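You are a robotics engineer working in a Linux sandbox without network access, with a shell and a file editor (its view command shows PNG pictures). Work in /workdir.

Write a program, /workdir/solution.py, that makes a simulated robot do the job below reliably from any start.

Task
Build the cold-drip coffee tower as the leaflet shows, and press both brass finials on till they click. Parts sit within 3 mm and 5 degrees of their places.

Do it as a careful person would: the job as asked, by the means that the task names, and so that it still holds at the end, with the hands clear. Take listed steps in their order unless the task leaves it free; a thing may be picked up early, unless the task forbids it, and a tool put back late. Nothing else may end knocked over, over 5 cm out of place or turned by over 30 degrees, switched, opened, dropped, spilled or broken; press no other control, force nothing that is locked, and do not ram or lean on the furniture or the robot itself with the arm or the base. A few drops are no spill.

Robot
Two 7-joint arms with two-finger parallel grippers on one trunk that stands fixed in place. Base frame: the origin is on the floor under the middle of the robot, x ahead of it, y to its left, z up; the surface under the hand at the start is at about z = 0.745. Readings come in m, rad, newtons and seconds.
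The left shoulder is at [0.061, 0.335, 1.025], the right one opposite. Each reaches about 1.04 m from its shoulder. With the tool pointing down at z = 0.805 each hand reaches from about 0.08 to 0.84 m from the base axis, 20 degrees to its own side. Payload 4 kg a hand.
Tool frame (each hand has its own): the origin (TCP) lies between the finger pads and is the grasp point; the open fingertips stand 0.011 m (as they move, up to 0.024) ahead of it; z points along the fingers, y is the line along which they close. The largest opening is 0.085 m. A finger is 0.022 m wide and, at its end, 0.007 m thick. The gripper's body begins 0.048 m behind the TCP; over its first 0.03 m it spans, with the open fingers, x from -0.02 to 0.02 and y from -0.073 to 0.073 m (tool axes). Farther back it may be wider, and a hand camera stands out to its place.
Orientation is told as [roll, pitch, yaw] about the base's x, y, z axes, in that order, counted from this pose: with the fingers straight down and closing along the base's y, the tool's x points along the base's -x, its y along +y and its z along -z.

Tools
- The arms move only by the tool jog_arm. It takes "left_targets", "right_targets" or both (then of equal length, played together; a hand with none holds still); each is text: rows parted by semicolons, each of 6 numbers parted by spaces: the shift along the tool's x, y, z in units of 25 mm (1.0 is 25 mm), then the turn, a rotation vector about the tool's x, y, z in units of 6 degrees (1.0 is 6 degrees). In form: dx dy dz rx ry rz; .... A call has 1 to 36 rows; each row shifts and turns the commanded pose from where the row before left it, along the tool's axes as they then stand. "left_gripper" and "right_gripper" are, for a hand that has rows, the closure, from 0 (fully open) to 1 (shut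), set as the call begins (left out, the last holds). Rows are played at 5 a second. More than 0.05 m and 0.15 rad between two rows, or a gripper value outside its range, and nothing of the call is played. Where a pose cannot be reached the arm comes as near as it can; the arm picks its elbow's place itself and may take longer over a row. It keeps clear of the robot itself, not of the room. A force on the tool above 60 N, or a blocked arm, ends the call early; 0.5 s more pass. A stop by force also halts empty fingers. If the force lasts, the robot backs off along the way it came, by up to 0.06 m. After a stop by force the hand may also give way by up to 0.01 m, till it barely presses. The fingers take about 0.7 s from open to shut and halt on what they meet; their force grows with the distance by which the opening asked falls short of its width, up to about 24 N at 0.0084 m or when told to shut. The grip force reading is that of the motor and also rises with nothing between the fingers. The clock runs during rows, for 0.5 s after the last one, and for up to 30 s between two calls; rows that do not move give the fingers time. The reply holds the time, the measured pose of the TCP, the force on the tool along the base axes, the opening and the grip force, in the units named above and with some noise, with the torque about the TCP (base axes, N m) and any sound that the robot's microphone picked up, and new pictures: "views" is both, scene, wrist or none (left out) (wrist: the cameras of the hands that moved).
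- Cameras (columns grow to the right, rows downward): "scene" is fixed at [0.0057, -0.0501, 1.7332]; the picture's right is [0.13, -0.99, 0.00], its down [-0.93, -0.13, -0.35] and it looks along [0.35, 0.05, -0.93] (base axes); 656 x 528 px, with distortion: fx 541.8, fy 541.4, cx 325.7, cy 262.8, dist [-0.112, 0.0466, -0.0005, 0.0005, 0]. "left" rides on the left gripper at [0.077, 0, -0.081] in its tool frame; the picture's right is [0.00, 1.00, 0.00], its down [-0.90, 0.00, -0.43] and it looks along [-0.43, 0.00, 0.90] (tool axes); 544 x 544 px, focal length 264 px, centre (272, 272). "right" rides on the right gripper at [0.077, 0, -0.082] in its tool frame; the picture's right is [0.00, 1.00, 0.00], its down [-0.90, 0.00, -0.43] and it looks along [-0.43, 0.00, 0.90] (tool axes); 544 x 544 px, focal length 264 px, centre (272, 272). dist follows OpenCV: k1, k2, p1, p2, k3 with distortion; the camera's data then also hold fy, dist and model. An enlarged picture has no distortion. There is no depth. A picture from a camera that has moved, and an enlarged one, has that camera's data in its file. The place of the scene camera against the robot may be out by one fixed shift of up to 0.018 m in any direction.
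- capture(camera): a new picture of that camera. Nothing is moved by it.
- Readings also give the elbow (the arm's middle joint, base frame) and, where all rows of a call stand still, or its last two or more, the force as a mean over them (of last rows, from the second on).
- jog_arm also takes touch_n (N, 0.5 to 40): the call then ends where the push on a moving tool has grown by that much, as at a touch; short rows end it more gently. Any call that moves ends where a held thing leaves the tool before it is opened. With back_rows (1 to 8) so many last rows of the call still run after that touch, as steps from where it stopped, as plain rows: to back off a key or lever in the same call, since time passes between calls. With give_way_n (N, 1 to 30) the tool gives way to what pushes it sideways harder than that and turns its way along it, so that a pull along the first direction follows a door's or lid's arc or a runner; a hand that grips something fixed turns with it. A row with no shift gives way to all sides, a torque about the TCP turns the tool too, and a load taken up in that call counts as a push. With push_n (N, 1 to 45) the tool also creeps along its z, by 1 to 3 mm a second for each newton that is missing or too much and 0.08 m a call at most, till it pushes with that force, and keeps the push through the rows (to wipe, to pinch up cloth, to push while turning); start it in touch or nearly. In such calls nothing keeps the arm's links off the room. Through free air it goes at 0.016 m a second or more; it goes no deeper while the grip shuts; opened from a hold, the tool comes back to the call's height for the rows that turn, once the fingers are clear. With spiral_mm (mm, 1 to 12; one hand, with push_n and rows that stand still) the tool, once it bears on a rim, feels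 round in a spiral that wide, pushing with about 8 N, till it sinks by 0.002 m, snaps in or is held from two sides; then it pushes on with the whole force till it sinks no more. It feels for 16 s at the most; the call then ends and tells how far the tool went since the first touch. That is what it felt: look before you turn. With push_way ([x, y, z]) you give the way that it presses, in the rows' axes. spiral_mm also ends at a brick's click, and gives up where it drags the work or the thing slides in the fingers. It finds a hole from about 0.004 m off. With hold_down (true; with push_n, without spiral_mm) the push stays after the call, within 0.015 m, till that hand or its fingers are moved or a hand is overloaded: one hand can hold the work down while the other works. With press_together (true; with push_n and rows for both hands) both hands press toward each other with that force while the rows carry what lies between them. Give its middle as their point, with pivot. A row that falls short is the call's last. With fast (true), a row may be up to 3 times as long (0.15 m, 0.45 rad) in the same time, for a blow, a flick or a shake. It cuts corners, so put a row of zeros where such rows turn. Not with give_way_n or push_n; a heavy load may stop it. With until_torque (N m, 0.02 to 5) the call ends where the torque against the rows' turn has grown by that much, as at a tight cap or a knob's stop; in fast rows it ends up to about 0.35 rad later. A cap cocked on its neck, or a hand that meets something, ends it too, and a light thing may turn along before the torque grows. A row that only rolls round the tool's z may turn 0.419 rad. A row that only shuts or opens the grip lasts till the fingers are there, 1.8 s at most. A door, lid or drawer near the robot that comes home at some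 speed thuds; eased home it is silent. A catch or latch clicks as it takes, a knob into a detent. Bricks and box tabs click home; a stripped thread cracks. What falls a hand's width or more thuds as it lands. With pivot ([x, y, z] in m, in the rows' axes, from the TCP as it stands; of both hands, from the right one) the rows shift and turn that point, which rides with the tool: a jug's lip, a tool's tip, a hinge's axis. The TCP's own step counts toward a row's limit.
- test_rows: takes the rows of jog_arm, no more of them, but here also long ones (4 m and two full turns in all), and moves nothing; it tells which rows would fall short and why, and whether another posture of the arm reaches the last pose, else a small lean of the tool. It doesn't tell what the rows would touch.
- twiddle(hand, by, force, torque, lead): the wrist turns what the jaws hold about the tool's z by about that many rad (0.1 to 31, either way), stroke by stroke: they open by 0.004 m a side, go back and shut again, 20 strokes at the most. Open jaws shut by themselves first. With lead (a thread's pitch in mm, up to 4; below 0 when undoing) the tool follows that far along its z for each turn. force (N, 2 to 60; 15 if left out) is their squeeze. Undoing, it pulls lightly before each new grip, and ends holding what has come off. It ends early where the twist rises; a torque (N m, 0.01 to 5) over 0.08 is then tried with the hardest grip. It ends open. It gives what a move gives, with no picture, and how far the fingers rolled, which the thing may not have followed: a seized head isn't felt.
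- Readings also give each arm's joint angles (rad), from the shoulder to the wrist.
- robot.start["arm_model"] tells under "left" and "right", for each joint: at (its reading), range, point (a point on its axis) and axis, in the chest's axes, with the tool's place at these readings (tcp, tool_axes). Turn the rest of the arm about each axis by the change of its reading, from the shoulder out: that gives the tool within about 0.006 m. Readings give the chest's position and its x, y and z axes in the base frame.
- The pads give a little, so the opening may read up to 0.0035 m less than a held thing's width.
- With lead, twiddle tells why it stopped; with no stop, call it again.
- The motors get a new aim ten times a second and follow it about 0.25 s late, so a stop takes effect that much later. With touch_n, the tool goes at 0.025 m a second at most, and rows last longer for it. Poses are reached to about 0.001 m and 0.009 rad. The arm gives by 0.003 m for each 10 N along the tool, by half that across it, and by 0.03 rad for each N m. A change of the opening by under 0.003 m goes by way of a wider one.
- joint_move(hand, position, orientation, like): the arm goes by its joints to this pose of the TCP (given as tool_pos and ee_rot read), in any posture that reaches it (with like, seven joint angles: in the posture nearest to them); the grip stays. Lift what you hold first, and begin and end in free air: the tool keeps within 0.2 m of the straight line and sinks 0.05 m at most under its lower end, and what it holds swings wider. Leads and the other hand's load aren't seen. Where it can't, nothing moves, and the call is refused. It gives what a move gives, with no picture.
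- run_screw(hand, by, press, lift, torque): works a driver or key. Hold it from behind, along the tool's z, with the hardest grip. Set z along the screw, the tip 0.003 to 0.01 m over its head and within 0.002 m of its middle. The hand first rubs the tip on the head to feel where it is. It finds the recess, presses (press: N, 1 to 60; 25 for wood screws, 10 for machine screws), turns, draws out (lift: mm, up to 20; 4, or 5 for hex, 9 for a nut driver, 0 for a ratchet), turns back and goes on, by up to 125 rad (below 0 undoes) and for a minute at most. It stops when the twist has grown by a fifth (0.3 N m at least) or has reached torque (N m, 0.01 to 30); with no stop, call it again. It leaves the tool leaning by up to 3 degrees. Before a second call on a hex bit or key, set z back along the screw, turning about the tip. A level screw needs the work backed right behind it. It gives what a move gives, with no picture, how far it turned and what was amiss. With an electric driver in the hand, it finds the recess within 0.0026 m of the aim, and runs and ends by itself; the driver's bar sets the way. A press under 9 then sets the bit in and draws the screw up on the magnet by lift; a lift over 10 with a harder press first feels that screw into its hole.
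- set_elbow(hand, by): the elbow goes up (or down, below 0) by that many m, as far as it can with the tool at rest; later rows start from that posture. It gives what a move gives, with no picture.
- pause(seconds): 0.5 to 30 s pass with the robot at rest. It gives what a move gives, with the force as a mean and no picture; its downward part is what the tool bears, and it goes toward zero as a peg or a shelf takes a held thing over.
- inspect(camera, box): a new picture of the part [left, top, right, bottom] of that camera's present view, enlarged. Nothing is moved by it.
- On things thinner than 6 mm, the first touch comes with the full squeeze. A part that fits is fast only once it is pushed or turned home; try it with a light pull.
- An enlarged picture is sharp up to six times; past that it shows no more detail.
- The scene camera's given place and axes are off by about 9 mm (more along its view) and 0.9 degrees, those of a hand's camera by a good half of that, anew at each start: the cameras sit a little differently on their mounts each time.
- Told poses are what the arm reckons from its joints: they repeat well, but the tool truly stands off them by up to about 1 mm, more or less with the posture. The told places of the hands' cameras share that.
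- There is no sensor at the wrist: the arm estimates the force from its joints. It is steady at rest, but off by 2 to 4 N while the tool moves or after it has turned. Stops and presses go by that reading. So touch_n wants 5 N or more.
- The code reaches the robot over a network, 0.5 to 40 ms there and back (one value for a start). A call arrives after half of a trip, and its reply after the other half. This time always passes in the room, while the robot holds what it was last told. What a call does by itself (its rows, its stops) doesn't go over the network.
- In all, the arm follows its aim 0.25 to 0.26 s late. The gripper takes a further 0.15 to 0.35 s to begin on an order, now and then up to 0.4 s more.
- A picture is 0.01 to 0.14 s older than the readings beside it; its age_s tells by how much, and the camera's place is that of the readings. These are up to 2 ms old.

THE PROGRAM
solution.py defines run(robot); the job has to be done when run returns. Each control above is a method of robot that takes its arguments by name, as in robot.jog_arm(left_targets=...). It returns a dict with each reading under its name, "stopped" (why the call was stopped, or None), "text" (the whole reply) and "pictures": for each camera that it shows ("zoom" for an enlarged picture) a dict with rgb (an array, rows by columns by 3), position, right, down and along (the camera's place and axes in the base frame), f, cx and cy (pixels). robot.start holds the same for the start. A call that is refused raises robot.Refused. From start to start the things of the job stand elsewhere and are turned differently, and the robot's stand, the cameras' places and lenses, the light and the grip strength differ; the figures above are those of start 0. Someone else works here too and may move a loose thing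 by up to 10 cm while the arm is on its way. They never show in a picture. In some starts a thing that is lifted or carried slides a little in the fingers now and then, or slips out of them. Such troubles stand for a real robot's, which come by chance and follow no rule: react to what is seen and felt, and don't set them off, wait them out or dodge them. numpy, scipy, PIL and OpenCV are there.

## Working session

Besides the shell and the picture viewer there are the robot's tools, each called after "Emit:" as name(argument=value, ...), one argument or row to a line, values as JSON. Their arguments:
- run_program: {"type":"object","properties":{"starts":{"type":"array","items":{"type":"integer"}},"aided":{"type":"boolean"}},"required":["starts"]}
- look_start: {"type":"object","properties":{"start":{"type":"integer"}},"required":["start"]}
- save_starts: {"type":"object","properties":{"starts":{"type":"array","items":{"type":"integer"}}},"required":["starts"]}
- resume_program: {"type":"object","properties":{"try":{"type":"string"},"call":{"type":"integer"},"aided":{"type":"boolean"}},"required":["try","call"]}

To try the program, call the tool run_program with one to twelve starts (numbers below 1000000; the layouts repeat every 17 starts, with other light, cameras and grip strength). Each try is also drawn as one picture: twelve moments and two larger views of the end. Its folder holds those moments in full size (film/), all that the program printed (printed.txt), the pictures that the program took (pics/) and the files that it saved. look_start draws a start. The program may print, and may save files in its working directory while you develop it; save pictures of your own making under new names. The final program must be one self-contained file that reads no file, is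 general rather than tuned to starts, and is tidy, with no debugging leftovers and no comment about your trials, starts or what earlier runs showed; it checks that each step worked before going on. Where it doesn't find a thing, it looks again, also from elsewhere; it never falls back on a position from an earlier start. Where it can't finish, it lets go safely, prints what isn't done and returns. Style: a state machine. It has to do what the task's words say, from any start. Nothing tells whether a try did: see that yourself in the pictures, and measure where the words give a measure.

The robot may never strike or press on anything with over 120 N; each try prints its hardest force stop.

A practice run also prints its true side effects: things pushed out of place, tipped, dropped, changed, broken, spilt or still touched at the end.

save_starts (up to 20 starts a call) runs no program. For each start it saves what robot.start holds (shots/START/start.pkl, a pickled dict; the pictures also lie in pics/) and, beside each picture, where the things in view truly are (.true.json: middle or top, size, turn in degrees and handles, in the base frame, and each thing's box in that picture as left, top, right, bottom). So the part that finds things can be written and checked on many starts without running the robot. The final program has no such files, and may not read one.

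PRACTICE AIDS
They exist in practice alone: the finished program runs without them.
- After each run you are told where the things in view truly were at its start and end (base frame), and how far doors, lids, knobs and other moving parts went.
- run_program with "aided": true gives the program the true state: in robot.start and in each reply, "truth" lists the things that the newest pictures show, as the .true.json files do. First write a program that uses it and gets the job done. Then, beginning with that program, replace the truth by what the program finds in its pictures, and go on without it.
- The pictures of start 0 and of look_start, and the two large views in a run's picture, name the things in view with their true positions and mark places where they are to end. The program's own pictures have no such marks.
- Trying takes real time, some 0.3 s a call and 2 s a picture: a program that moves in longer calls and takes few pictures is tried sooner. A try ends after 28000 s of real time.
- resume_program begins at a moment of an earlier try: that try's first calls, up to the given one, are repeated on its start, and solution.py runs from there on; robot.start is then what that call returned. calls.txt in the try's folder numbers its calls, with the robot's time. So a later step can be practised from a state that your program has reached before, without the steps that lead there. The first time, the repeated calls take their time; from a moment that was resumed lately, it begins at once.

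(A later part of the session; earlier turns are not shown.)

```bash
cd /workdir && exp/brief.sh 022 | cut -c1-200 | awk '!($2=="PLAN" && seen[run $3]++==0 && $0 !~ /bearers 0/) {print} $1=="==" {run=$2}'
```

```text
== 022_start23
 96 SURVEY call 76
 96 search cpu 44 10 ['carafe', 'short brew cylinder', 'drip spreader', 'brass finial', 'brass finial', 'tall water tank', 'tank lid'] [('carafe', [0.44, 0.307, 0.798], 0), ('short brew cylinder', [0.
 178 gauge #23 slid [-0.8 -0.6 -0.6] 2.1 deg drift [1.4 0.7 0.8] to go [ -0.6 -0.5 -29.5] err [-0.8 -0.9 0.8] tilt 2/0
 440 STOP jog_arm stopped in row 6 (left hand): the held thing left the tool; the commanded pose is now the measured one
 440 move stopped stopped in row 6 (left hand): the held thing left the tool; the commanded pose is now the measured o [ 0.1 0.3 -0.3]
 440 >>> Setback: the drip spreader slipped out of the fingers
 440 RECOVER call 253
 452 REVIEW call 260
 472 misfit drip spreader [53, 54, 55, 56] inf [0.5 1.4 0.8] 3.5 err [ 146.2 -323.8 198.6] tilt 0/0
 501 SURVEY call 312
 501 search cpu 10 12 ['drip spreader'] [('drip spreader', [0.351, 0.25, 0.774], 1)]
 501 PLAN 5 spreader [0.351,0.25,0.774] left (7.5,T) c6.2 -151/6 -89/7 #312
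 538 confirm False [ 0. -0.2 -3.5] err [1.4 0.4 0.1] tilt 0/0
 538 PLAN 5 spreader [0.351,0.249,0.77] left (7.5,T) c6.3 105/7 -89/7 #324
 578 STOP jog_arm stopped in row 6 (left hand): the held thing left the tool; the commanded pose is now the measured one
 578 >>> Setback: the left arm was stopped on its way: stopped in row 6 (left hand): the held thing left the tool; the commanded pose is now the measured one
 578 RECOVER call 344
 588 REVIEW call 350
 612 misfit drip spreader [70, 71, 72, 73] inf [0.5 1.4 0.8] 3.4 err [ 161.2 -313.8 198.6] tilt 0/0
 644 SURVEY call 405
 644 search cpu 9 12 ['drip spreader'] [('drip spreader', [0.336, 0.239, 0.774], 1)]
 644 PLAN 5 spreader [0.336,0.239,0.774] left (15.0,T) c6.4 -135/13 -89/15 #405
 680 confirm False [-0.2 -0.4 -3.8] err [ 1.3 -0.2 0.1] tilt 0/0
 680 PLAN 5 spreader [0.336,0.239,0.77] left (7.5,T) c6.4 -149/7 -89/7 #417
 1274 misfit drip valve rod [137] inf [-0. 1.3 0.1] 0.6 err [ 0.2 -2.8 0.6] tilt 0/0
 1274 REVIEW call 711
 1307 >>> The tower is built and both finials clicked.
 1307 END calls 737 shots 142 cpu 422
== 022_start29
 92 SURVEY call 75
 92 search cpu 47 10 ['carafe', 'short brew cylinder', 'drip spreader', 'brass finial', 'brass finial', 'tall water tank', 'tank lid'] [('carafe', [0.423, 0.461, 0.797], 0), ('short brew cylinder', [0
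 92 weak brass finial [12, 13, 14, 3] 0.41 0.74 0.89
 181 weak brass finial [25, 24, 26, 13] 0.40 0.79 0.94
 181 search cpu 22 18 ['brass finial'] []
 250 weak brass finial [33, 32, 26, 34] 0.40 0.80 1.00
 250 search cpu 26 26 ['brass finial'] []
 250 >>> Not found: brass finial
 512 gauge #63 slid [-0.4 2.9 0.4] 1.0 deg drift [ 0.6 -1.1 1.1] to go [ -0.9 -1.1 -47.7] err [-0.3 2.4 0.7] tilt 1/1
 617 weak brass finial [72] 0.40 0.71 1.00
 617 weak tall water tank [72] 0.35 0.98 1.00
 660 weak brass finial [78] 0.42 0.78 1.00
 660 weak tall water tank [78] 0.41 0.98 1.00
 692 misfit short pale pillar [83] 0.78 [ 0.5 -1.6 2.3] 0.2 err [ 0.3 -0.3 0.1] tilt 0/0
 814 >>> Not done: brass finial, tall water tank, tank lid, drip valve rod
 814 END calls 460 shots 96 cpu 277
== 022_start32
 104 SURVEY call 77
 104 search cpu 48 10 ['carafe', 'short brew cylinder', 'drip spreader', 'brass finial', 'brass finial', 'tall water tank', 'tank lid'] [('carafe', [0.376, 0.22, 0.81], 1), ('short brew cylinder', [0.
 363 down [ 0.7 0.3 28.5] F [0.2 0.6 0.3] open 56.1
 376 down [0.2 1.4 2.3] F [ 0.7 -2.1 0. ] open 56.1
 848 PLAN 10 finial [0.546,-0.15,1.035] right (30.0,T) c4.2 90/29 90/29 #431
 870 identify #89 0.07 tilt 109
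 870 confirm False [ 1.6 -3.7 1.6] err [-1.2 -5.4 2.9] tilt 109/0
 870 PLAN 10 finial [0.548,-0.153,1.037] right (37.5,T) c7.4 94/71 90/37 #440
 881 confirm False [ 0.1 0.1 -1.6] err [-1.1 -5.3 1.3] tilt 0/0
 881 PLAN 10 finial [0.548,-0.153,1.035] right (30.0,T) c4.2 90/29 90/29 #445
 935 PLAN 10 finial [0.546,-0.15,1.035] right (30.0,T) c4.2 90/29 90/29 #471
 950 identify #99 0.10 tilt 87
 950 confirm False [ 1.5 -1.8 -3.4] err [-1.2 -4.5 -2.1] tilt 87/0
 950 PLAN 10 finial [0.548,-0.152,1.032] right (67.5,T) c9.0 -76/19 75/67 #476
 966 confirm False [-1.1 6.1 8.8] err [-2.2 1.6 6.7] tilt 59/0
 966 PLAN 10 finial [0.547,-0.145,1.041] left (30.0,T) c4.5 -74/29 -89/30 #483
 985 confirm False [ 0.4 -5.7 -4.9] err [-1.8 -4.1 1.8] tilt 101/0
 985 PLAN 10 finial [0.547,-0.151,1.036] right (52.5,T) c8.1 -56/48 90/52 #493
 1032 gauge #107 slid [-0.3 -1.4 -1.1] 3.5 deg drift [-3.7 -2.1 1. ] to go [ 3.9 2.2 -42.9] err [-0.1 1.1 -6.9] tilt 3/104
 1046 down [ 0.5 -1. -4.7] F [-0.2 -0.4 1.1] open 21.6
 1051 heard: pop
 1054 heard: thud
 1056 PLAN 10 finial [0.546,-0.15,1.035] right (30.0,T) c4.2 90/29 90/29 #528
 1073 identify #111 -0.41 tilt 20
 1073 >>> Setback: the brass finial is no longer where it was
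 1073 RECOVER call 533
 1082 REVIEW call 537
 1102 misfit brass finial [112, 113, 114, 115] 1.38 [0.3 5.5 1.3] 1.9 err [ -3.9 -18.7 -0.7] tilt 0/0
 1102 >>> The brass finial is not in its place.
 1102 misfit carafe [112, 113, 114, 115] 1.95 [-0.5 4.5 5.9] 3.0 err [ -2.8 -19.7 1.3] tilt 0/0
 1102 >>> The carafe is not in its place.
 1102 misfit brass finial [112, 113, 114, 115] inf [ 0.9 -1.1 -2.1] 1.7 err [ -3.7 -168.7 -0.7] tilt 0/0
 1146 SURVEY call 595
 1146 weak drip valve rod [121, 120, 113, 122] 0.36 0.35 0.65
 1146 weak tall water tank [120, 121, 113, 122] 0.38 0.97 0.74
 1146 weak drip valve rod [121, 120, 113, 122, 123] 0.35 0.35 0.63
 1146 search cpu 16 12 ['brass finial', 'drip valve rod'] [('brass finial', [0.572, -0.334, 0.768], 9)]
 1221 weak tall water tank [130, 128, 121, 113] 0.37 0.96 0.78
 1221 weak tank lid [121, 130, 120, 113] 0.42 0.89 0.94
 1221 weak drip valve rod [121, 120, 113, 122, 123] 0.35 0.35 0.63
 1221 search cpu 18 20 ['drip valve rod'] [('drip valve rod', [0.866, 0.032, 0.769], 66)]
 1221 PLAN 0 carafe [0.546,-0.07,0.834] left (60.0,F) c7.7 -1/59 0/59 #638
 1264 weak brass finial [132] 0.44 0.77 1.00
 1264 confirm False [ 0.7 8.5 -5.9] err [-2.7 -6.7 1.3] tilt 0/0
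 1264 PLAN 0 carafe [0.546,-0.062,0.828] left (60.0,F) c9.3 0/60 0/59 #650
 1277 weak brass finial [134] 0.34 0.63 1.00
 1277 weak brass finial [135] 0.34 0.45 1.00
 1277 >>> Setback: the brass finial is no longer where it was
 1277 RECOVER call 655
 1282 REVIEW call 659
 1344 SURVEY call 716
 1344 weak tall water tank [144, 145, 136, 146] 0.39 0.87 0.85
 1344 weak tank lid [145, 144, 137, 146] 0.34 0.89 0.98
 1344 weak brass finial [145, 144, 137, 146] 0.34 0.39 0.77
 1344 search cpu 8 12 ['brass finial'] [('brass finial', [0.572, -0.331, 0.77], 88)]
 1344 weak brass finial [145, 144, 137, 146, 136] 0.40 0.74 0.46
 1344 PLAN 0 carafe [0.546,-0.062,0.828] left (60.0,F) c9.3 0/60 0/59 #716
 1374 weak brass finial [148] 0.43 0.78 1.00
 1414 down [0.2 0.2 7.5] F [ 0.5 -0.2 0.1] open 58.3
 1421 down [-0.3 -0.1 7.3] F [-0.2 0.3 0.4] open 58.3
 1429 down [2. 0.3 7.6] F [0.5 0.4 0.7] open 58.3
 1438 down [-1.9 0.2 7.7] F [-0.3 -0.8 -0.4] open 58.3
 1448 down [0.7 2. 7.5] F [0.2 0.1 0.1] open 58.3
 1463 down [-0.2 -1.8 7.4] F [0.4 0.2 0.6] open 58.3
 1476 down [ 3.5 -0. 7.5] F [ 0.7 0.9 -0.3] open 58.3
 1488 down [-3.3 0. 7.4] F [-0.5 -0.1 -0.5] open 58.3
 1490 PUT_BACK call 788
 1507 down [-0.4 0.2 2.8] F [-1.9 -1.2 -0.9] open 58.3
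 1510 RECOVER call 797
 1524 REVIEW call 806
 1582 SURVEY call 862
 1582 weak tall water tank [177, 178, 169, 179] 0.31 0.89 0.87
 1582 weak tank lid [178, 177, 170, 179] 0.37 0.86 0.98
 1582 weak drip valve rod [171] 0.41 0.91 0.51
 1582 weak brass finial [178, 177, 170, 179] 0.40 0.69 0.68
 1582 search cpu 12 12 ['tall water tank'] [('tall water tank', [0.527, -0.48, 0.812], 0)]
 1582 weak tall water tank [177, 178, 179, 169, 170] 0.38 0.85 0.89
 1582 PLAN 0 carafe [0.547,-0.057,0.828] left (67.5,T) c11.0 15/67 0/67 #862
 1620 weak brass finial [181] 0.43 0.74 1.00
 1644 down [ 0.5 -0.3 6.6] F [ 0.5 0.2 -0.6] open 60.1
 1652 down [0. 0.1 5.6] F [0.3 0.4 0.5] open 60.1
 1661 down [-2. -0.2 6.6] F [-0.6 0.2 0.9] open 60.1
 1669 down [ 3. -0. 7.] F [-0.4 -0.1 0.2] open 60.1
 1678 down [ 0.3 -2.2 6. ] F [-0.3 0.8 0.7] open 60.1
 1686 down [0.9 1.8 7. ] F [0.1 0.1 1.3] open 60.1
 1694 down [-3.4 -0.6 6.1] F [0.2 0.1 0. ] open 60.1
 1703 down [ 3.1 -0.6 6.4] F [ 0. -0.9 0.8] open 60.1
 1705 PUT_BACK call 929
 1721 RECOVER call 938
 1732 REVIEW call 944
 1750 misfit tower shelf [202, 203, 204, 205] inf [ 1. -0.8 0.7] 6.7 err [ 1.2 -47.7 -11.2] tilt 0/9
 1750 >>> The tower shelf is not in its place.
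 1750 misfit short pale pillar [202, 203, 204, 205] inf [1.1 0.2 2.1] 1.6 err [ 3.3 -42.7 -23.2] tilt 0/9
 1750 >>> The short pale pillar is not in its place.
 1750 misfit short pale pillar [202, 203, 204, 205] inf [1.6 3.3 1.1] 3.7 err [ -2.9 -39.7 -0.2] tilt 0/9
 1750 >>> The short pale pillar is not in its place.
 1750 misfit drip spreader [202, 203, 204, 205] inf [-3.3 1.2 -1.8] 1.2 err [ 1.2 -41.7 -11.2] tilt 0/9
 1750 >>> The drip spreader is not in its place.
 1750 misfit short brew cylinder [202, 203, 204, 205] inf [-0.8 1.4 -2.5] 4.9 err [ 0.2 -34.7 -11.2] tilt 0/9
 1750 >>> The short brew cylinder is not in its place.
 1750 misfit tower shelf [202, 203, 204, 205] inf [ 0.1 -0.7 1.7] 4.0 err [ 0.2 -30.7 -12.2] tilt 0/9
 1750 >>> The tower shelf is not in its place.
 1750 misfit long dark pillar [202, 203, 204, 205] inf [-1.5 6.4 3.5] 3.4 err [ -1.7 -18.7 0.3] tilt 0/1
 1750 >>> The long dark pillar is not in its place.
 1750 misfit long dark pillar [202, 203, 204, 205] inf [ 2. 2.7 -0. ] 3.3 err [ -3.9 -24.7 0.3] tilt 0/5
 1750 >>> The long dark pillar is not in its place.
 1795 SURVEY call 999
 1795 weak carafe [202, 204, 209, 203] 0.32 0.45 0.99
 1795 weak brass finial [203, 202] 0.27 0.28 0.96
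 1795 weak tank lid [211, 210, 203, 212] 0.41 0.92 0.98
 1795 weak drip valve rod [204, 209] 0.29 0.46 0.49
 1795 weak brass finial [211, 210, 203, 212] 0.35 0.58 0.96
 1795 weak tall water tank [210, 211, 212, 202] 0.35 0.77 0.96
 1795 weak long dark pillar [207, 204, 208, 209, 213] 0.17 0.11 0.89
 1795 weak long dark pillar [207, 206, 208, 204, 209] 0.12 0.15 0.90
 1795 weak short pale pillar [204, 203, 211, 202, 209] 0.15 0.22 0.89
 1795 weak short pale pillar [211, 210, 203, 212, 202] 0.12 0.25 0.91
 1795 weak tower shelf [207, 204, 206, 208, 213] 0.09 0.03 0.78
 1795 weak tower shelf [211, 203, 210, 202, 212] 0.10 0.03 0.86
 1795 weak drip valve rod [211, 210, 203, 212, 213] 0.35 0.12 0.60
 1795 search cpu 67 12 ['carafe', 'long dark pillar', 'long dark pillar', 'tower shelf', 'short brew cylinder', 'drip spreader', 'short pale pillar', 'short pale pillar', 'tower shelf', 'brass finial'
 1874 weak tank lid [211, 220, 210, 203] 0.38 0.89 0.98
 1874 weak long dark pillar [215, 217, 204, 208, 207] 0.14 0.09 0.98
 1874 weak long dark pillar [215, 207, 208, 214, 204] 0.12 0.16 0.75
 1874 weak short pale pillar [204, 219, 203, 221, 202] 0.14 0.22 0.92
 1874 weak short pale pillar [219, 211, 203, 218, 212] 0.12 0.09 0.77
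 1874 weak tower shelf [207, 204, 206, 208, 217] 0.09 0.02 0.85
 1874 weak tower shelf [211, 203, 210, 202, 212] 0.10 0.03 0.86
 1874 weak drip valve rod [211, 210, 203, 212, 213] 0.35 0.12 0.60
 1874 search cpu 207 20 ['carafe', 'long dark pillar', 'long dark pillar', 'tower shelf', 'short brew cylinder', 'drip spreader', 'short pale pillar', 'short pale pillar', 'tower shelf', 'brass finial
 1948 weak tank lid [228, 229, 227, 220] 0.40 0.93 0.94
 1948 weak tall water tank [226, 227, 220, 228] 0.35 0.94 0.97
 1948 weak long dark pillar [225, 215, 207, 229, 223] 0.12 0.18 0.76
 1948 weak long dark pillar [223, 225, 207, 204, 215] 0.11 0.16 0.90
 1948 weak short pale pillar [204, 227, 229, 225, 221] 0.11 0.08 0.76
 1948 weak short pale pillar [227, 229, 203, 213, 218] 0.13 0.07 0.89
 1948 weak tower shelf [207, 225, 204, 223, 224] 0.08 0.03 0.77
 1948 weak tower shelf [211, 203, 227, 229, 202] 0.10 0.03 0.81
 1948 weak drip valve rod [228, 229, 227, 211, 210] 0.33 0.09 0.62
 1948 search cpu 171 28 ['carafe', 'long dark pillar', 'long dark pillar', 'tower shelf', 'drip spreader', 'short pale pillar', 'short pale pillar', 'tower shelf', 'brass finial', 'brass finial', 'dri
 1948 >>> Not found: carafe, long dark pillar, long dark pillar, tower shelf, short pale pillar, short pale pillar, tower shelf, brass finial, brass finial, drip valve rod
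 1948 PLAN 0 carafe [0.547,-0.057,0.828] left (67.5,T) c11.0 15/67 14/67 bearers 0 #1083
 1984 >>> Not done: carafe, long dark pillar, long dark pillar, tower shelf, short brew cylinder, drip spreader, short pale pillar, short pale pillar, tower shelf, brass finial, brass finial, tall wat
 1984 END calls 1088 shots 230 cpu 1090
== 022_start43
 97 SURVEY call 76
 97 search cpu 49 10 ['carafe', 'short brew cylinder', 'drip spreader', 'brass finial', 'brass finial', 'tall water tank', 'tank lid'] [('carafe', [0.437, 0.077, 0.809], 0), ('short brew cylinder', [0
 543 gauge #65 slid [ -0.3 -2.2 -36.5] 3.8 deg drift [-1.8 -0.2 0.6] to go [ 2.5 0.7 -4.8] err [ 0.1 -2.2 1.8] tilt 4/4
 616 down [-0.3 0.5 14.3] F [0.1 0.4 0.5] open 56.2
 619 gauge #74 slid [0.2 0.6 0.9] 8.6 deg drift [-1.3 -0.5 0.5] to go [ 0.2 -3.2 -52. ] err [ 0.5 -1.7 1.3] tilt 9/9
 628 down [ 0.2 0.6 26.8] F [-1. -0.3 -1.4] open 56.2
 642 down [ 0.7 -2.8 0.9] F [-0.1 1. 1.6] open 56.2
 744 PLAN 10 finial [0.266,-0.262,0.755] right (97.5,F) c15.4 -178/7 90/97 #388
 796 gauge #91 slid [ 0.9 -2.5 0.7] 0.7 deg drift [-1.5 -0.2 -1.8] to go [ 1. 2.7 -39.2] err [ 0.9 -2.5 0.7] tilt 1/2
 805 down [-0.1 0.2 13. ] F [ 1.6 1.1 -0.2] open 21.5
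 822 misfit brass finial [95] inf [0. 0. 0.] 0.0 err [ 0.4 -0.9 -0.6] tilt 0/0
 822 REVIEW call 430
 1064 misfit drip valve rod [117] inf [ 0.5 -0.1 -0.3] 0.5 err [ 0.4 1.1 -0.1] tilt 0/0
 1064 REVIEW call 560
 1099 >>> The tower is built and both finials clicked.
 1099 END calls 586 shots 122 cpu 360
== 022_start64
 106 SURVEY call 83
 106 search cpu 46 10 ['carafe', 'short brew cylinder', 'drip spreader', 'brass finial', 'brass finial', 'tall water tank', 'tank lid'] [('carafe', [0.318, 0.202, 0.81], 0), ('short brew cylinder', [0
 205 gauge #29 slid [ -0.5 1.5 -12.3] 4.5 deg drift [ 0.1 -0.9 -0.3] to go [ 2.3 -2.6 -27.6] err [-0.1 2.2 2.2] tilt 5/5
 224 misfit long dark pillar [32] 0.74 [-0.5 1. 2.2] 0.4 err [-0.2 0. 1. ] tilt 0/0
 240 escape right
 489 weak brass finial [57] 0.43 0.68 0.77
 581 weak brass finial [63] 0.37 0.67 0.77
 611 misfit short pale pillar [68] 0.72 [-0.5 -0.9 2.2] 0.4 err [-1.2 -1. 0.5] tilt 0/0
 644 gauge #72 slid [-0.5 -0.2 -3.7] 0.5 deg drift [-0.8 0.4 0.4] to go [ 0.7 1. -46.3] err [-0.3 -0.3 2.3] tilt 1/0
 692 confirm False [-1.1 -1.8 0. ] err [-0.5 -0.7 0.5] tilt 180/180
 692 PLAN 9 finial [0.554,-0.341,0.758] right (22.5,T) c5.0 15/22 105/22 #363
 749 PLAN 10 finial [0.571,-0.147,0.758] right (135.0,T) c10.5 100/44 -120/45 bearers 0 #390
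 800 confirm False [0.5 0.4 4.2] err [0. 0.4 4.7] tilt 1/180
 800 PLAN 10 finial [0.571,-0.147,0.762] right (30.0,T) c4.0 108/29 105/29 #405
 825 confirm False [ 0.1 -0.9 -4.2] err [ 0.2 -0.5 0.5] tilt 180/180
 825 PLAN 10 finial [0.571,-0.147,0.758] right (135.0,T) c10.5 115/44 -120/45 bearers 0 #411
 904 PLAN 10 finial [0.605,-0.535,0.756] right (90.0,F) c10.4 60/0 90/89 #440
 942 escape right
 956 gauge #96 slid [0.6 1.2 1.5] 2.0 deg drift [-1. -1.4 -1.2] to go [ 1. -0.1 -40.4] err [-0.2 1.5 3.2] tilt 2/1
 969 misfit brass finial [98] inf [0. 0. 0.] 0.0 err [-0.2 -1. 0. ] tilt 0/0
 969 REVIEW call 472
 1062 confirm False [0.2 1.6 2.7] err [ 0. -0.5 0.2] tilt 19/19
 1062 PLAN 12 lid [0.395,-0.439,0.762] right (7.5,T) c5.6 91/11 60/7 #528
 1106 swing piece [ 1.9 0.2 2.1 1.8 -0.2 1.1 0.3]
 1108 swing piece [ 1.5 0.1 1.7 1.8 -0.2 1.1 0.2]
 1110 swing piece [ 1.1 0. 1.3 1.8 -0.1 1.1 0.2]
 1112 swing piece [ 0.8 -0. 0.8 1.8 -0.1 1.1 0.1]
 1114 swing piece [ 0.4 -0.1 0.4 1.8 -0. 1.1 0.1]
 1197 misfit drip valve rod [122] inf [-1.2 1.8 -0.7] 0.4 err [-0.2 -2. 0.5] tilt 0/0
 1197 REVIEW call 601
 1230 >>> The tower is built and both finials clicked.
 1230 END calls 627 shots 127 cpu 510
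== 022_start67
 108 SURVEY call 80
 108 search cpu 48 10 ['carafe', 'short brew cylinder', 'drip spreader', 'brass finial', 'brass finial', 'tall water tank', 'tank lid'] [('carafe', [0.28, 0.325, 0.809], 0), ('short brew cylinder', [0
 190 gauge #23 slid [ 4.1 2.9 -7.5] 8.8 deg drift [-0.2 -0.7 0.3] to go [ -1.8 -1.9 -21.3] err [-1.4 -0.4 1.7] tilt 9/9
 408 gauge #48 slid [-0.1 -0. -1.5] 3.1 deg drift [-1.6 -1.5 0. ] to go [ 1.1 -0.1 -46.6] err [0.9 2.4 0.9] tilt 3/3
 541 misfit short pale pillar [62] 0.89 [-0.2 0.1 2.7] 0.3 err [-0.3 -0. 0.2] tilt 0/0
 758 gauge #84 slid [-1. 2.9 1.7] 2.3 deg drift [-0.2 -1.4 -1.7] to go [ 1. -1.7 -38.7] err [-1. 2.1 3.2] tilt 3/0
 774 misfit brass finial [86] inf [0. 0. 0.] 0.0 err [-0.1 -0. -0.3] tilt 0/0
 774 REVIEW call 421
 864 escape right
 866 swing piece [ 1. 0.5 1.7 1.6 -0.5 1.6 -0. ]
 868 swing piece [ 0.8 0.3 1.4 1.6 -0.4 1.5 -0. ]
 869 swing piece [ 0.6 0.2 1. 1.6 -0.3 1.4 -0. ]
 871 swing piece [ 0.4 0.1 0.7 1.7 -0.2 1.3 -0. ]
 872 swing piece [ 0.2 -0. 0.3 1.7 -0.1 1.2 -0. ]
 927 confirm False [ 1.4 -1.3 3.6] err [-0.9 -1.2 -0.3] tilt 16/17
 927 PLAN 12 lid [0.305,-0.345,0.761] right (15.0,T) c8.4 156/8 75/14 #498
 1072 down [-0.3 1.7 3.1] F [-0.6 0.4 1.1] open 17.8
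 1076 misfit drip valve rod [110] inf [ 0.3 1.3 -0.7] 1.7 err [-2.2 -1. 0.2] tilt 0/0
 1076 REVIEW call 575
 1112 >>> The tower is built and both finials clicked.
 1112 END calls 602 shots 115 cpu 320
```

```bash
cd /workdir && wc -l src/*.py && cat build.sh && cat exp/brief.sh && ls runs | tail -12
```

```text
   160 src/a_geometry.py
   152 src/b_parts.py
   182 src/c_arm.py
   217 src/d_views.py
   248 src/e_detect.py
   196 src/f_world.py
   287 src/g_search.py
   204 src/h_grasps.py
   134 src/i_hand.py
   423 src/j_job.py
  2203 total
#!/bin/bash
# usage: build.sh [extra files]  -> solution.py
cat src/*.py "$@" > solution.py
#!/bin/bash
# brief log: leaves out the lines that are unremarkable
python3 - "$@" <<'P'
import sys,re,glob
import numpy as np
for a in sys.argv[1:]:
  for f in sorted(glob.glob('/workdir/runs/%s*/log.txt'%a)):
    print('==',f.split('/')[-2])
    for l in open(f):
        l=l.rstrip(); w=l.split()
        if len(w)<2: continue
        nums=lambda key:np.array(re.search(key+r' \[([^\]]*)\]',l).group(1).split(),float)
        if w[1]=='identify' and float(w[3])>0.1: continue
        if w[1]=='confirm' and w[2]=='True': continue
        if w[1]=='calibrate' and float(w[2])>0.55: continue
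        if w[1]=='gauge' and np.abs(nums('slid')).max()<2.5 and float(re.search(r'([\d.]+) deg',l).group(1))<2: continue
        if w[1]=='down' and np.abs(nums('down')).max()<2.2 and 'NO TOUCH' not in l: continue
        if w[1]=='misfit' and float(re.search(r'\] ([\d.]+|inf) \[',l).group(1))<0.7: continue
        if w[1] in('WAKE','ORIENT','PRESS','FINISH') or 'heard: snap' in l: continue
        if w[1]=='PLAN': l=re.sub(r' bearers [1-9]','',l).replace('cost ','c').replace('call ','#'); l=re.sub(r'(long|short|tall water|tower|brass|drip|tank(?= lid)) ','',l); l=re.sub(r' cpu \d+','',l).replace(', ',',').replace('True','T').replace('False','F')
        if w[1]=='search': l=l[:400]
        print(re.sub(' +',' ',l))
P
020_start20
020_start22
021_start25
021_start27
021_start28
021_start81
022_start23
022_start29
022_start32
022_start43
022_start64
022_start67
```

```bash
cd /workdir && cat src/j_job.py
```

```text
# ---------------------------------------------------------------- the job

# Views of the table, round by round, for the left arm (the right one's mirror them):
# the target's place from the board's middle, then heading, lean and distance.
TABLE_VIEWS = [
    [(0.02, 0.42, 0, 0, 0.46), (0.05, 0.36, 0, 40, 0.46), (0.02, 0.22, 0, 10, 0.46), (0.05, 0.10, -30, 30, 0.46)],
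    [(0.25, 0.45, 0, 20, 0.42), (0.22, 0.15, -60, 30, 0.42), (-0.08, 0.48, 45, 10, 0.36), (-0.08, 0.16, -90, 10, 0.36)],
    [(0.12, 0.52, -45, 0, 0.34), (0.14, 0.28, -90, 20, 0.34), (-0.1, 0.32, -60, 0, 0.34), (0.0, 0.06, -120, 20, 0.38)]]
FOOT_VIEWS = [(-30, 40, 0.33), (-105, 30, 0.31), (-120, 0, 0.29), (30, 10, 0.29)]
# Where a part that does not go in is tried next: across and along the fingers' closing line.
FEELERS = [(0, 0), (0, 0), (0.0018, 0), (-0.0018, 0), (0, 0.0018), (0, -0.0018), (0.0035, 0), (-0.0035, 0)]
MOST_SETBACKS, MOST_ATTEMPTS = 14, 9


class Job:
    """The state machine. Each state is a method that gives the next state; a Setback leads to recover."""

    def __init__(self, robot):
        self.robot = robot
        left, right = Arm(robot, 'left'), Arm(robot, 'right')
        self.hands = [Hand(left, right), Hand(right, left)]
        self.world = self.transfer = self.step = self.bearers = None
        self.done, self.barred, self.attempts = {}, set(), dict.fromkeys(STEPS, 0)
        self.unclicked, self.setbacks, self.verified = set(), 0, False

    def run(self):
        state = self.wake
        while state:
            try:
                state = state()
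            except (Setback, self.robot.Refused) as trouble:
                print(f'Setback: {trouble}')
                self.setbacks += 1
                state = self.recover if self.setbacks <= MOST_SETBACKS else self.finish

    # ---- helpers

    def berth(self, step):
        return Berth(self.world.foot.pose @ frame((0, step.across / 1000, step.height / 1000)), step.depth / 1000)

    def source(self, thing):
        """The berth from which a loose thing is taken; in the stand and in the tower it has a way to rise."""
        depths = [step.depth / 1000 for step in STEPS if step.kind is thing.kind and
                  (np.linalg.norm(thing.pose[:3, 3] - self.berth(step).pose[:3, 3]) < step.depth / 1000 + 0.01 or
                   (step.kind is VALVE and thing.pose[2, 2] > 0.9))]
        return Berth(thing.pose, max(depths, default=0.015))

    def fixtures(self):
        return [self.world.foot, self.world.board] + self.world.parts(built=True)

    def call_up(self, hand):
        """Clears the way for one hand by sending the other home."""
        for other in self.hands:
            if other is not hand:
                other.go_home()

    def tour(self, hand, stops, radius):
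        """Views from each stop (target, heading, lean, distance) that the hand can get to."""
        self.call_up(hand)
        return [hand.shoot(ring(target[:2], radius, target[2], 0.05)[0])
                for target, heading, lean, distance in stops if hand.face(target, hand.arm.side * heading, lean, distance)]

    def table_views(self, turn_number):
        views = []
        for hand in self.hands:
            stops = [(place(self.world.board.pose, (x, hand.arm.side * y, 0.015)), *wish) for x, y, *wish in TABLE_VIEWS[turn_number]]
            views += self.tour(hand, stops, 0.29)
        return views

    def tower_views(self):
        """Views of what is built and of the place of the present step."""
        things = [self.world.foot, *self.world.parts(built=True)]
        things += [Thing(self.step.kind, self.berth(self.step).pose)] if self.step else []
        skin, views = np.vstack([place(thing.pose, thing.kind.skin) for thing in things]), []
        for hand in self.hands:
            self.call_up(hand)
            for heading, lean in ((-25, 70), (-60, 50)):
                if hand.face((skin.min(0) + skin.max(0)) / 2, hand.arm.side * heading, lean, 0.4):
                    views.append(hand.shoot(skin))
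                    anchor(views[-1], self.fixtures())
        return views

    def bearers_of(self, step):
        """The foot and the parts of earlier steps that the part of this step rests on."""
        thing = Thing(step.kind, self.berth(step).pose)
        earlier = [self.world.foot] + [self.done[other] for other in STEPS[:STEPS.index(step)] if other in self.done]
        return [lower for lower in earlier if overlap(thing, lower.solids()) > -0.002]

    def unbuild(self, step, pose=None):
        """Marks a step as not done; its part counts as loose at the pose, or else as lost."""
        thing = self.done.pop(step)
        thing.built = False
        if pose is None:
            self.world.things.remove(thing)
        else:
            thing.pose = pose

    def audit(self, views):
        """Undoes, from the top down, the steps whose parts are no longer in their places.

        A part that was lost on its way may have fallen into its place, or nearly.
        """
        for step in reversed([step for step in STEPS if step in self.done]):
            thing = self.done[step]
            if not any(thing in self.bearers_of(other) for other in self.done):
                share, pose = misfit(self.world, thing, views, trusted=True)
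                if share > 1:
                    print(f'The {thing.kind.name} is not in its place.')
                    self.unbuild(step, pose if share < np.inf else None)
        if self.step and self.step not in self.done and self.step.kind in self.missing():
            thing = Thing(self.step.kind, self.berth(self.step).pose)
            share, pose = misfit(self.world, thing, views, trusted=False)
            if share < np.inf:
                self.world.things.append(thing)
                thing.built, self.done[self.step] = True, thing
                if share > 1 or thing.kind is FINIAL:
                    self.unbuild(self.step, pose)

    def missing(self):
        kinds = [step.kind for step in STEPS]
        for thing in self.world.things[3:]:
            kinds.remove(thing.kind)
        return kinds

    def take_stock(self, views, askew):
        """Checks the loose parts against the views and looks for those that are not accounted for."""
        world = self.world
        for thing in world.parts(built=False):
            if not stays(world, thing, views):
                world.things.remove(thing)
        for kind, at in STOCK:
            thing = Thing(kind, world.board.pose @ frame(at))
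            if kind in self.missing() and all(np.linalg.norm(thing.middle() - other.middle()) > 0.02 for other in world.things):
                if pinpoint(world, thing, best_views(thing.middle(), views, 5)).merit > 0.05:
                    world.things.append(thing)
        if self.missing():
            found = search(world, self.missing(), views, askew)
            world.things += found
            for thing in found:
                polish(world, thing, views)
                pinpoint(world, thing, best_views(thing.middle(), views, 5))

    # ---- states

    def wake(self):
        """Brings both arms to the home posture, over everything on the table."""
        for hand in self.hands:
            arm = hand.arm
            arm.move([shifted(arm.aim, UP * max(0.0, 1.12 - arm.aim[2, 3]))], rest=0)
            arm.swing(HOME_JOINTS)
            arm.move([shifted(arm.home, 0.04 * min(self.setbacks, 3) * np.array([(-1) ** self.setbacks, -arm.side, 1]))])
        return self.orient

    def orient(self):
        """Finds the foot, the board and the leaflet, and learns how the cameras sit on their mounts."""
        for hand in self.hands:
            hand.study_fingers()
        first = [hand.shoot() for hand in self.hands]
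        world = find_fixtures(first)
        views, feet = [], []
        for hand in self.hands:
            hand.world = world
        for hand, view in zip(self.hands, first):
            stops = [(place(world.board.pose, (x, hand.arm.side * y, 0.015)), *wish) for x, y, *wish in TABLE_VIEWS[0]]
            own = [view] + self.tour(hand, stops, 0.29)
            calibrate(hand.lens, own, world)
            refit(world.leaflet, first + views + own, (), (0.03, 0.03, 0.001), (0.001, 0.001, 0.2), (0.02, 0.012, 0.008, 0.005, 0.003))
            close = self.tour(hand, [(world.foot.middle(), *wish) for wish in FOOT_VIEWS], 0.15)
            foot, support = calibrate(hand.lens, own + close, world)
            if support < 0.4 or len(close) < 2:
                raise Setback(f'the {hand.arm.name} camera does not show the foot clearly')
            views += own
            feet.append(foot)
        world.foot.pose = between(*feet, [0.5])[0]
        world.board.pose = frame((*world.board.pose[:2, 3], world.foot.pose[2, 3] - 0.012), world.foot.pose[:3, :3])
        refit(world.board, views, world.foot.opaque(), (0.01, 0.01, 0.0002), (1e-4, 1e-4, 0.03), (0.008, 0.005, 0.003, 0.002, 0.001))
        self.world = world
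        return functools.partial(self.survey, views)

    def survey(self, views):
        """Accounts for every part; while one is missing it looks again from other places."""
        for number in range(len(TABLE_VIEWS)):
            fresh = self.table_views(number) if number else views
            for view in fresh:
                anchor(view, self.fixtures(), self.world.opaque(self.fixtures()))
            views = [*views, *fresh] if number else fresh
            self.take_stock(views, askew=number > 0)
            if not self.missing():
                return self.plan
        print('Not found: ' + ', '.join(kind.name for kind in self.missing()))
        return self.plan

    def review(self, upset=False):
        """Looks the tower over from both sides; after an upset, or if a part is missing, the table too."""
        views = self.tower_views()
        self.audit(views)
        self.verified = len(self.done) == len(STEPS)
        if self.verified:
            return self.finish
        return functools.partial(self.survey, views + self.table_views(0)) if upset or self.missing() else self.plan

    def plan(self):
        """Picks the next step of the leaflet, and a part, a hand and a grasp for it."""
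        self.step = next((step for step in STEPS if step not in self.done), None)
        if self.step is None:
            return self.review
        self.attempts[self.step] += 1
        things = [thing for thing in self.world.parts(built=False) if thing.kind is self.step.kind]
        if not things or self.attempts[self.step] > MOST_ATTEMPTS:
            return self.finish
        goal = self.berth(self.step)
        things.sort(key=lambda thing: np.linalg.norm(thing.pose[:3, 3] - goal.pose[:3, 3]))
        if np.linalg.norm(things[0].pose[:3, 3] - goal.pose[:3, 3]) < 0.05:
            things = things[:1]
        self.transfer = cheapest_transfer(((Site(hand, thing, self.source(thing)), Site(hand, thing, goal))
                                           for thing in things for hand in self.hands), barred=self.barred)
        self.bearers = self.bearers_of(self.step)
        for thing in things:
            if self.transfer is None:
                self.transfer, self.bearers = detour(self.hands, thing, self.source(thing), goal, self.barred), []
        if self.transfer is None:
            self.barred.clear()
            raise Setback(f'no grasp reaches the {self.step.kind.name}')
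        return self.overlook

    def overlook(self):
        """Looks at the part and its neighbours from above before the hand goes down among them."""
        world, transfer = self.world, self.transfer
        hand, thing, ahead = transfer.hand, transfer.thing, transfer.take[:3, 2] + 0.01 * transfer.take[:3, 0]
        self.call_up(hand)
        hand.arm.grip(WIDEST, 1)
        if not hand.face(thing.middle(), np.degrees(np.arctan2(ahead[1], ahead[0])), 20, 0.26, thing):
            return functools.partial(self.approach, [])
        wide = hand.shoot(ring(thing.middle()[:2], 0.24, thing.middle()[2], 0.05)[0])
        anchor(wide, self.fixtures(), world.opaque(self.fixtures()))
        for other in world.parts(built=False):
            if other is not thing and np.linalg.norm(other.middle() - thing.middle()) < 0.3 and not stays(world, other, [wide]):
                if not stays(world, other, [hand.shoot(cube(other.middle(), other.kind.extent + 0.01))]):
                    raise Setback(f'the {other.kind.name} is no longer where it was')
        close = hand.shoot(cube(thing.middle(), thing.kind.extent + 0.012))
        close.drift = wide.drift
        return functools.partial(self.approach, [close]) if self.confirm([close]) else self.plan

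    def confirm(self, views):
        """Finds the part in the views; True if the planned grasp still suits it."""
        transfer = self.transfer
        thing = transfer.thing
        if identify(self.world, thing, views) < -0.03 or not stays(self.world, thing, views[-1:]):
            self.world.things.remove(thing)
            raise Setback(f'the {thing.kind.name} is no longer where it was')
        thing.pose = aligned(thing.kind, thing.pose, transfer.source.pose)
        shift, angle = offset(thing.kind, thing.pose, transfer.source.pose)
        return max(np.linalg.norm(shift[:2]) / 0.005, abs(shift[2]) / 0.002, angle / (6 * DEG)) < max(1, self.attempts[self.step] / 3)

    def approach(self, views):
        """Brings the open hand just short of the part and looks once more."""
        transfer = self.transfer
        hand, thing = transfer.hand, transfer.thing
        hand.arm.grip(gape(thing.kind), 1)
        lifted = shifted(transfer.take, UP * (transfer.source.depth + HOVER))
        if not hand.travel(standoff(transfer.take), [transfer.take, lifted]):
            self.barred.add((hand, thing, transfer.grasp.attitude))
            return self.plan
        view, seen = hand.shoot(cube(thing.middle(), thing.kind.extent + 0.012)), Thing(thing.kind, thing.pose)
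        refit(seen, [view], self.world.opaque([thing]), (0.002, 0.002, 0.0012), 1e-3, (0.003, 0.002, 0.001, 0.0006))
        view.drift = frame((thing.middle() - seen.middle()) * bool(views))
        if not self.confirm([*views, view]):
            return self.plan
        return functools.partial(self.take, inverse(view.drift) @ thing.pose)

    def take(self, pose):
        """Grips the part, which stands at this pose for the arm, and lifts it free."""
        transfer = self.transfer
        hand, thing, arm = transfer.hand, transfer.thing, transfer.hand.arm
        take = pose @ inverse(transfer.source.pose) @ transfer.take
        arrived = arm.move([standoff(take), take], step=0.012, touch_n=12) and arm.grip(0, 5)
        if not arrived or not hand.holds(thing.kind):
            self.barred.add((hand, thing, transfer.grasp.attitude))
            arm.grip(gape(thing.kind))
            arm.move([standoff(arm.aim)], step=0.012)
            raise Setback(f'the fingers did not close on the {thing.kind.name}')
        hand.load, hand.hold = thing, inverse(arm.pose) @ pose
        hand.hold[1, 3] -= place(hand.hold, UP * WAISTS[thing.kind].best / 1000)[1]
        transfer.source, transfer.take = Berth(thing.pose, transfer.source.depth), take
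        if not arm.move([shifted(take, UP * (transfer.source.depth + HOVER))], step=0.012) or not hand.holds(thing.kind):
            raise Setback(f'the {thing.kind.name} slipped out of the fingers')
        return self.carry

    def carry(self):
        """Carries the part to a place over its berth; if there is no way, it is put back."""
        transfer = self.transfer
        hand = transfer.hand
        if not hand.travel(shifted(transfer.leave, UP * (transfer.goal.depth + HOVER)), [transfer.leave]):
            if transfer.goal is transfer.source:
                raise Setback(f'no way leads on with the {transfer.thing.kind.name}')
            return self.put_back
        return self.seat

    def put_back(self):
        """Makes the place that the part came from its goal."""
        transfer = self.transfer
        hand, thing = transfer.hand, transfer.thing
        self.barred.add((hand, thing, transfer.grasp.attitude))
        transfer.leave = aligned(thing.kind, transfer.source.pose, transfer.take @ hand.hold) @ inverse(hand.hold)
        transfer.goal, self.bearers = transfer.source, []
        return self.carry

    def seat(self):
        """Lowers the part into its berth by sight and touch; where it catches, it is lifted and tried a little aside."""
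        transfer = self.transfer
        hand, arm, goal, kind = transfer.hand, transfer.hand.arm, transfer.goal, transfer.thing.kind
        turned = angle_between(transfer.source.pose[:3, 2], UP) > 0.1 or angle_between(goal.pose[:3, 2], UP) > 0.1
        hover, clicks = UP * (goal.depth + HOVER), arm.clicks
        for number, feeler in enumerate(FEELERS):
            seated = hand.gauge(goal, self.bearers, 0.005 if turned and not number else 0.002)
            distance, angle = gap(shifted(seated, hover), arm.aim)
            if distance > 0.012 or angle > 8 * DEG:
                if not hand.fits(seated) or not hand.travel(shifted(seated, hover), [seated]):
                    break
                seated = hand.gauge(goal, self.bearers, 0.002)
            left = self.lower(seated, *feeler)
            if self.bearers and left < min(0.008, goal.depth / 2) + 0.0004 * number:
                return functools.partial(self.press, clicks) if kind is FINIAL else self.release
            if not self.bearers and (left < 0.006 or number > 1):
                return self.release
            arm.move([shifted(arm.aim, UP * max(0.01, goal.depth + HOVER - left))], step=0.004)
        if goal is transfer.source:
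            raise Setback(f'the {kind.name} cannot be put back')
        return self.put_back

    def lower(self, seated, across, along):
        """Goes down until the part touches, with a last look just over the berth; gives the height that is left."""
        hand, goal = self.transfer.hand, self.transfer.goal
        arm, ready = hand.arm, UP * (goal.depth + 0.004)
        if arm.move([shifted(seated, ready)], step=0.008, swing=0.04, touch_n=8):
            lag = arm.aim[:3, 3] - arm.pose[:3, 3]
            seated = hand.gauge(goal, self.bearers, 0.0005)
            closing = unit(seated[:3, 1] * (1, 1, 0))
            aim = shifted(seated, lag + along * closing + across * np.cross(closing, UP))
            if arm.move([shifted(aim, ready)], step=0.004, swing=0.04, rest=1, touch_n=8):
                arm.move([shifted(aim, -UP * 0.02)], step=0.002 if hand.load.kind is VALVE else 0.001, rest=0, touch_n=6)
        hand.expect_load()
        return arm.pose[2, 3] - seated[2, 3]

    def press(self, clicks):
        """Presses the finial on until it clicks."""
        arm = self.transfer.hand.arm
        for force in (12, 16, 20):
            if arm.clicks == clicks:
                arm.play([arm.aim] * 6, push_n=force, push_way=(-arm.aim[2, :3]).tolist())
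        if arm.clicks == clicks:
            self.unclicked.add(self.step)
        else:
            self.unclicked.discard(self.step)
        arm.play([arm.aim] * 2)
        return self.release

    def release(self):
        """Opens the fingers and draws the hand back."""
        transfer = self.transfer
        hand, thing = transfer.hand, transfer.thing
        hand.arm.grip(gape(thing.kind))
        hand.load, thing.pose = None, transfer.goal.pose
        hand.arm.move([standoff(hand.arm.aim)], step=0.012)
        if not self.bearers:
            return self.recover if transfer.goal is transfer.source else self.plan
        thing.built, self.done[self.step] = True, thing
        return self.check

    def check(self):
        """Looks whether the part that was just left sits in its place; in doubt, also from the sides."""
        world, hand, thing = self.world, self.transfer.hand, self.transfer.thing
        view = hand.shoot(cube(thing.middle(), thing.kind.extent + 0.03))
        anchor(view, [other for other in self.fixtures() if other is not thing], thing.opaque())
        if self.step in self.unclicked:
            self.unbuild(self.step, thing.pose)
        elif misfit(world, thing, [view], trusted=False)[0] > 1:
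            return self.review
        return self.plan

    def recover(self):
        """Empties the hands, takes them out of the way and finds out how things stand now."""
        if self.world is None:
            return self.wake
        for hand in self.hands:
            if hand.load is not None and hand.holds(hand.load.kind) and self.transfer.goal is not self.transfer.source:
                return self.put_back
            self.empty(hand)
        for hand in self.hands:
            hand.go_home()
        return functools.partial(self.review, upset=True)

    def empty(self, hand):
        """Opens the hand; a part that it still holds is first lowered until it rests."""
        thing, arm = hand.load, hand.arm
        if thing is not None:
            if arm.opening > 0.003:
                arm.move([shifted(arm.aim, UP * (TABLE_HEIGHT - arm.aim[2, 3]))], step=0.003, touch_n=6)
            arm.grip(gape(thing.kind))
            arm.move([shifted(arm.aim, UP * 0.03 - 0.03 * arm.aim[:3, 2])], step=0.01, touch_n=12)
            self.world.things.remove(thing)
            hand.load = None

    def finish(self):
        """Lets go, takes the hands clear and tells how the job stands."""
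        for hand in self.hands if self.world else ():
            try:
                self.empty(hand)
                hand.go_home()
            except (Setback, self.robot.Refused) as trouble:
                print(f'The {hand.arm.name} hand did not get home: {trouble}')
        undone = [step.kind.name for step in STEPS if step not in self.done]
        if undone:
            print('Not done: ' + ', '.join(undone))
        else:
            print('The tower is built and both finials clicked.' if self.verified else 'The tower is built, but not checked.')
        return None


def run(robot):
    Job(robot).run()
```

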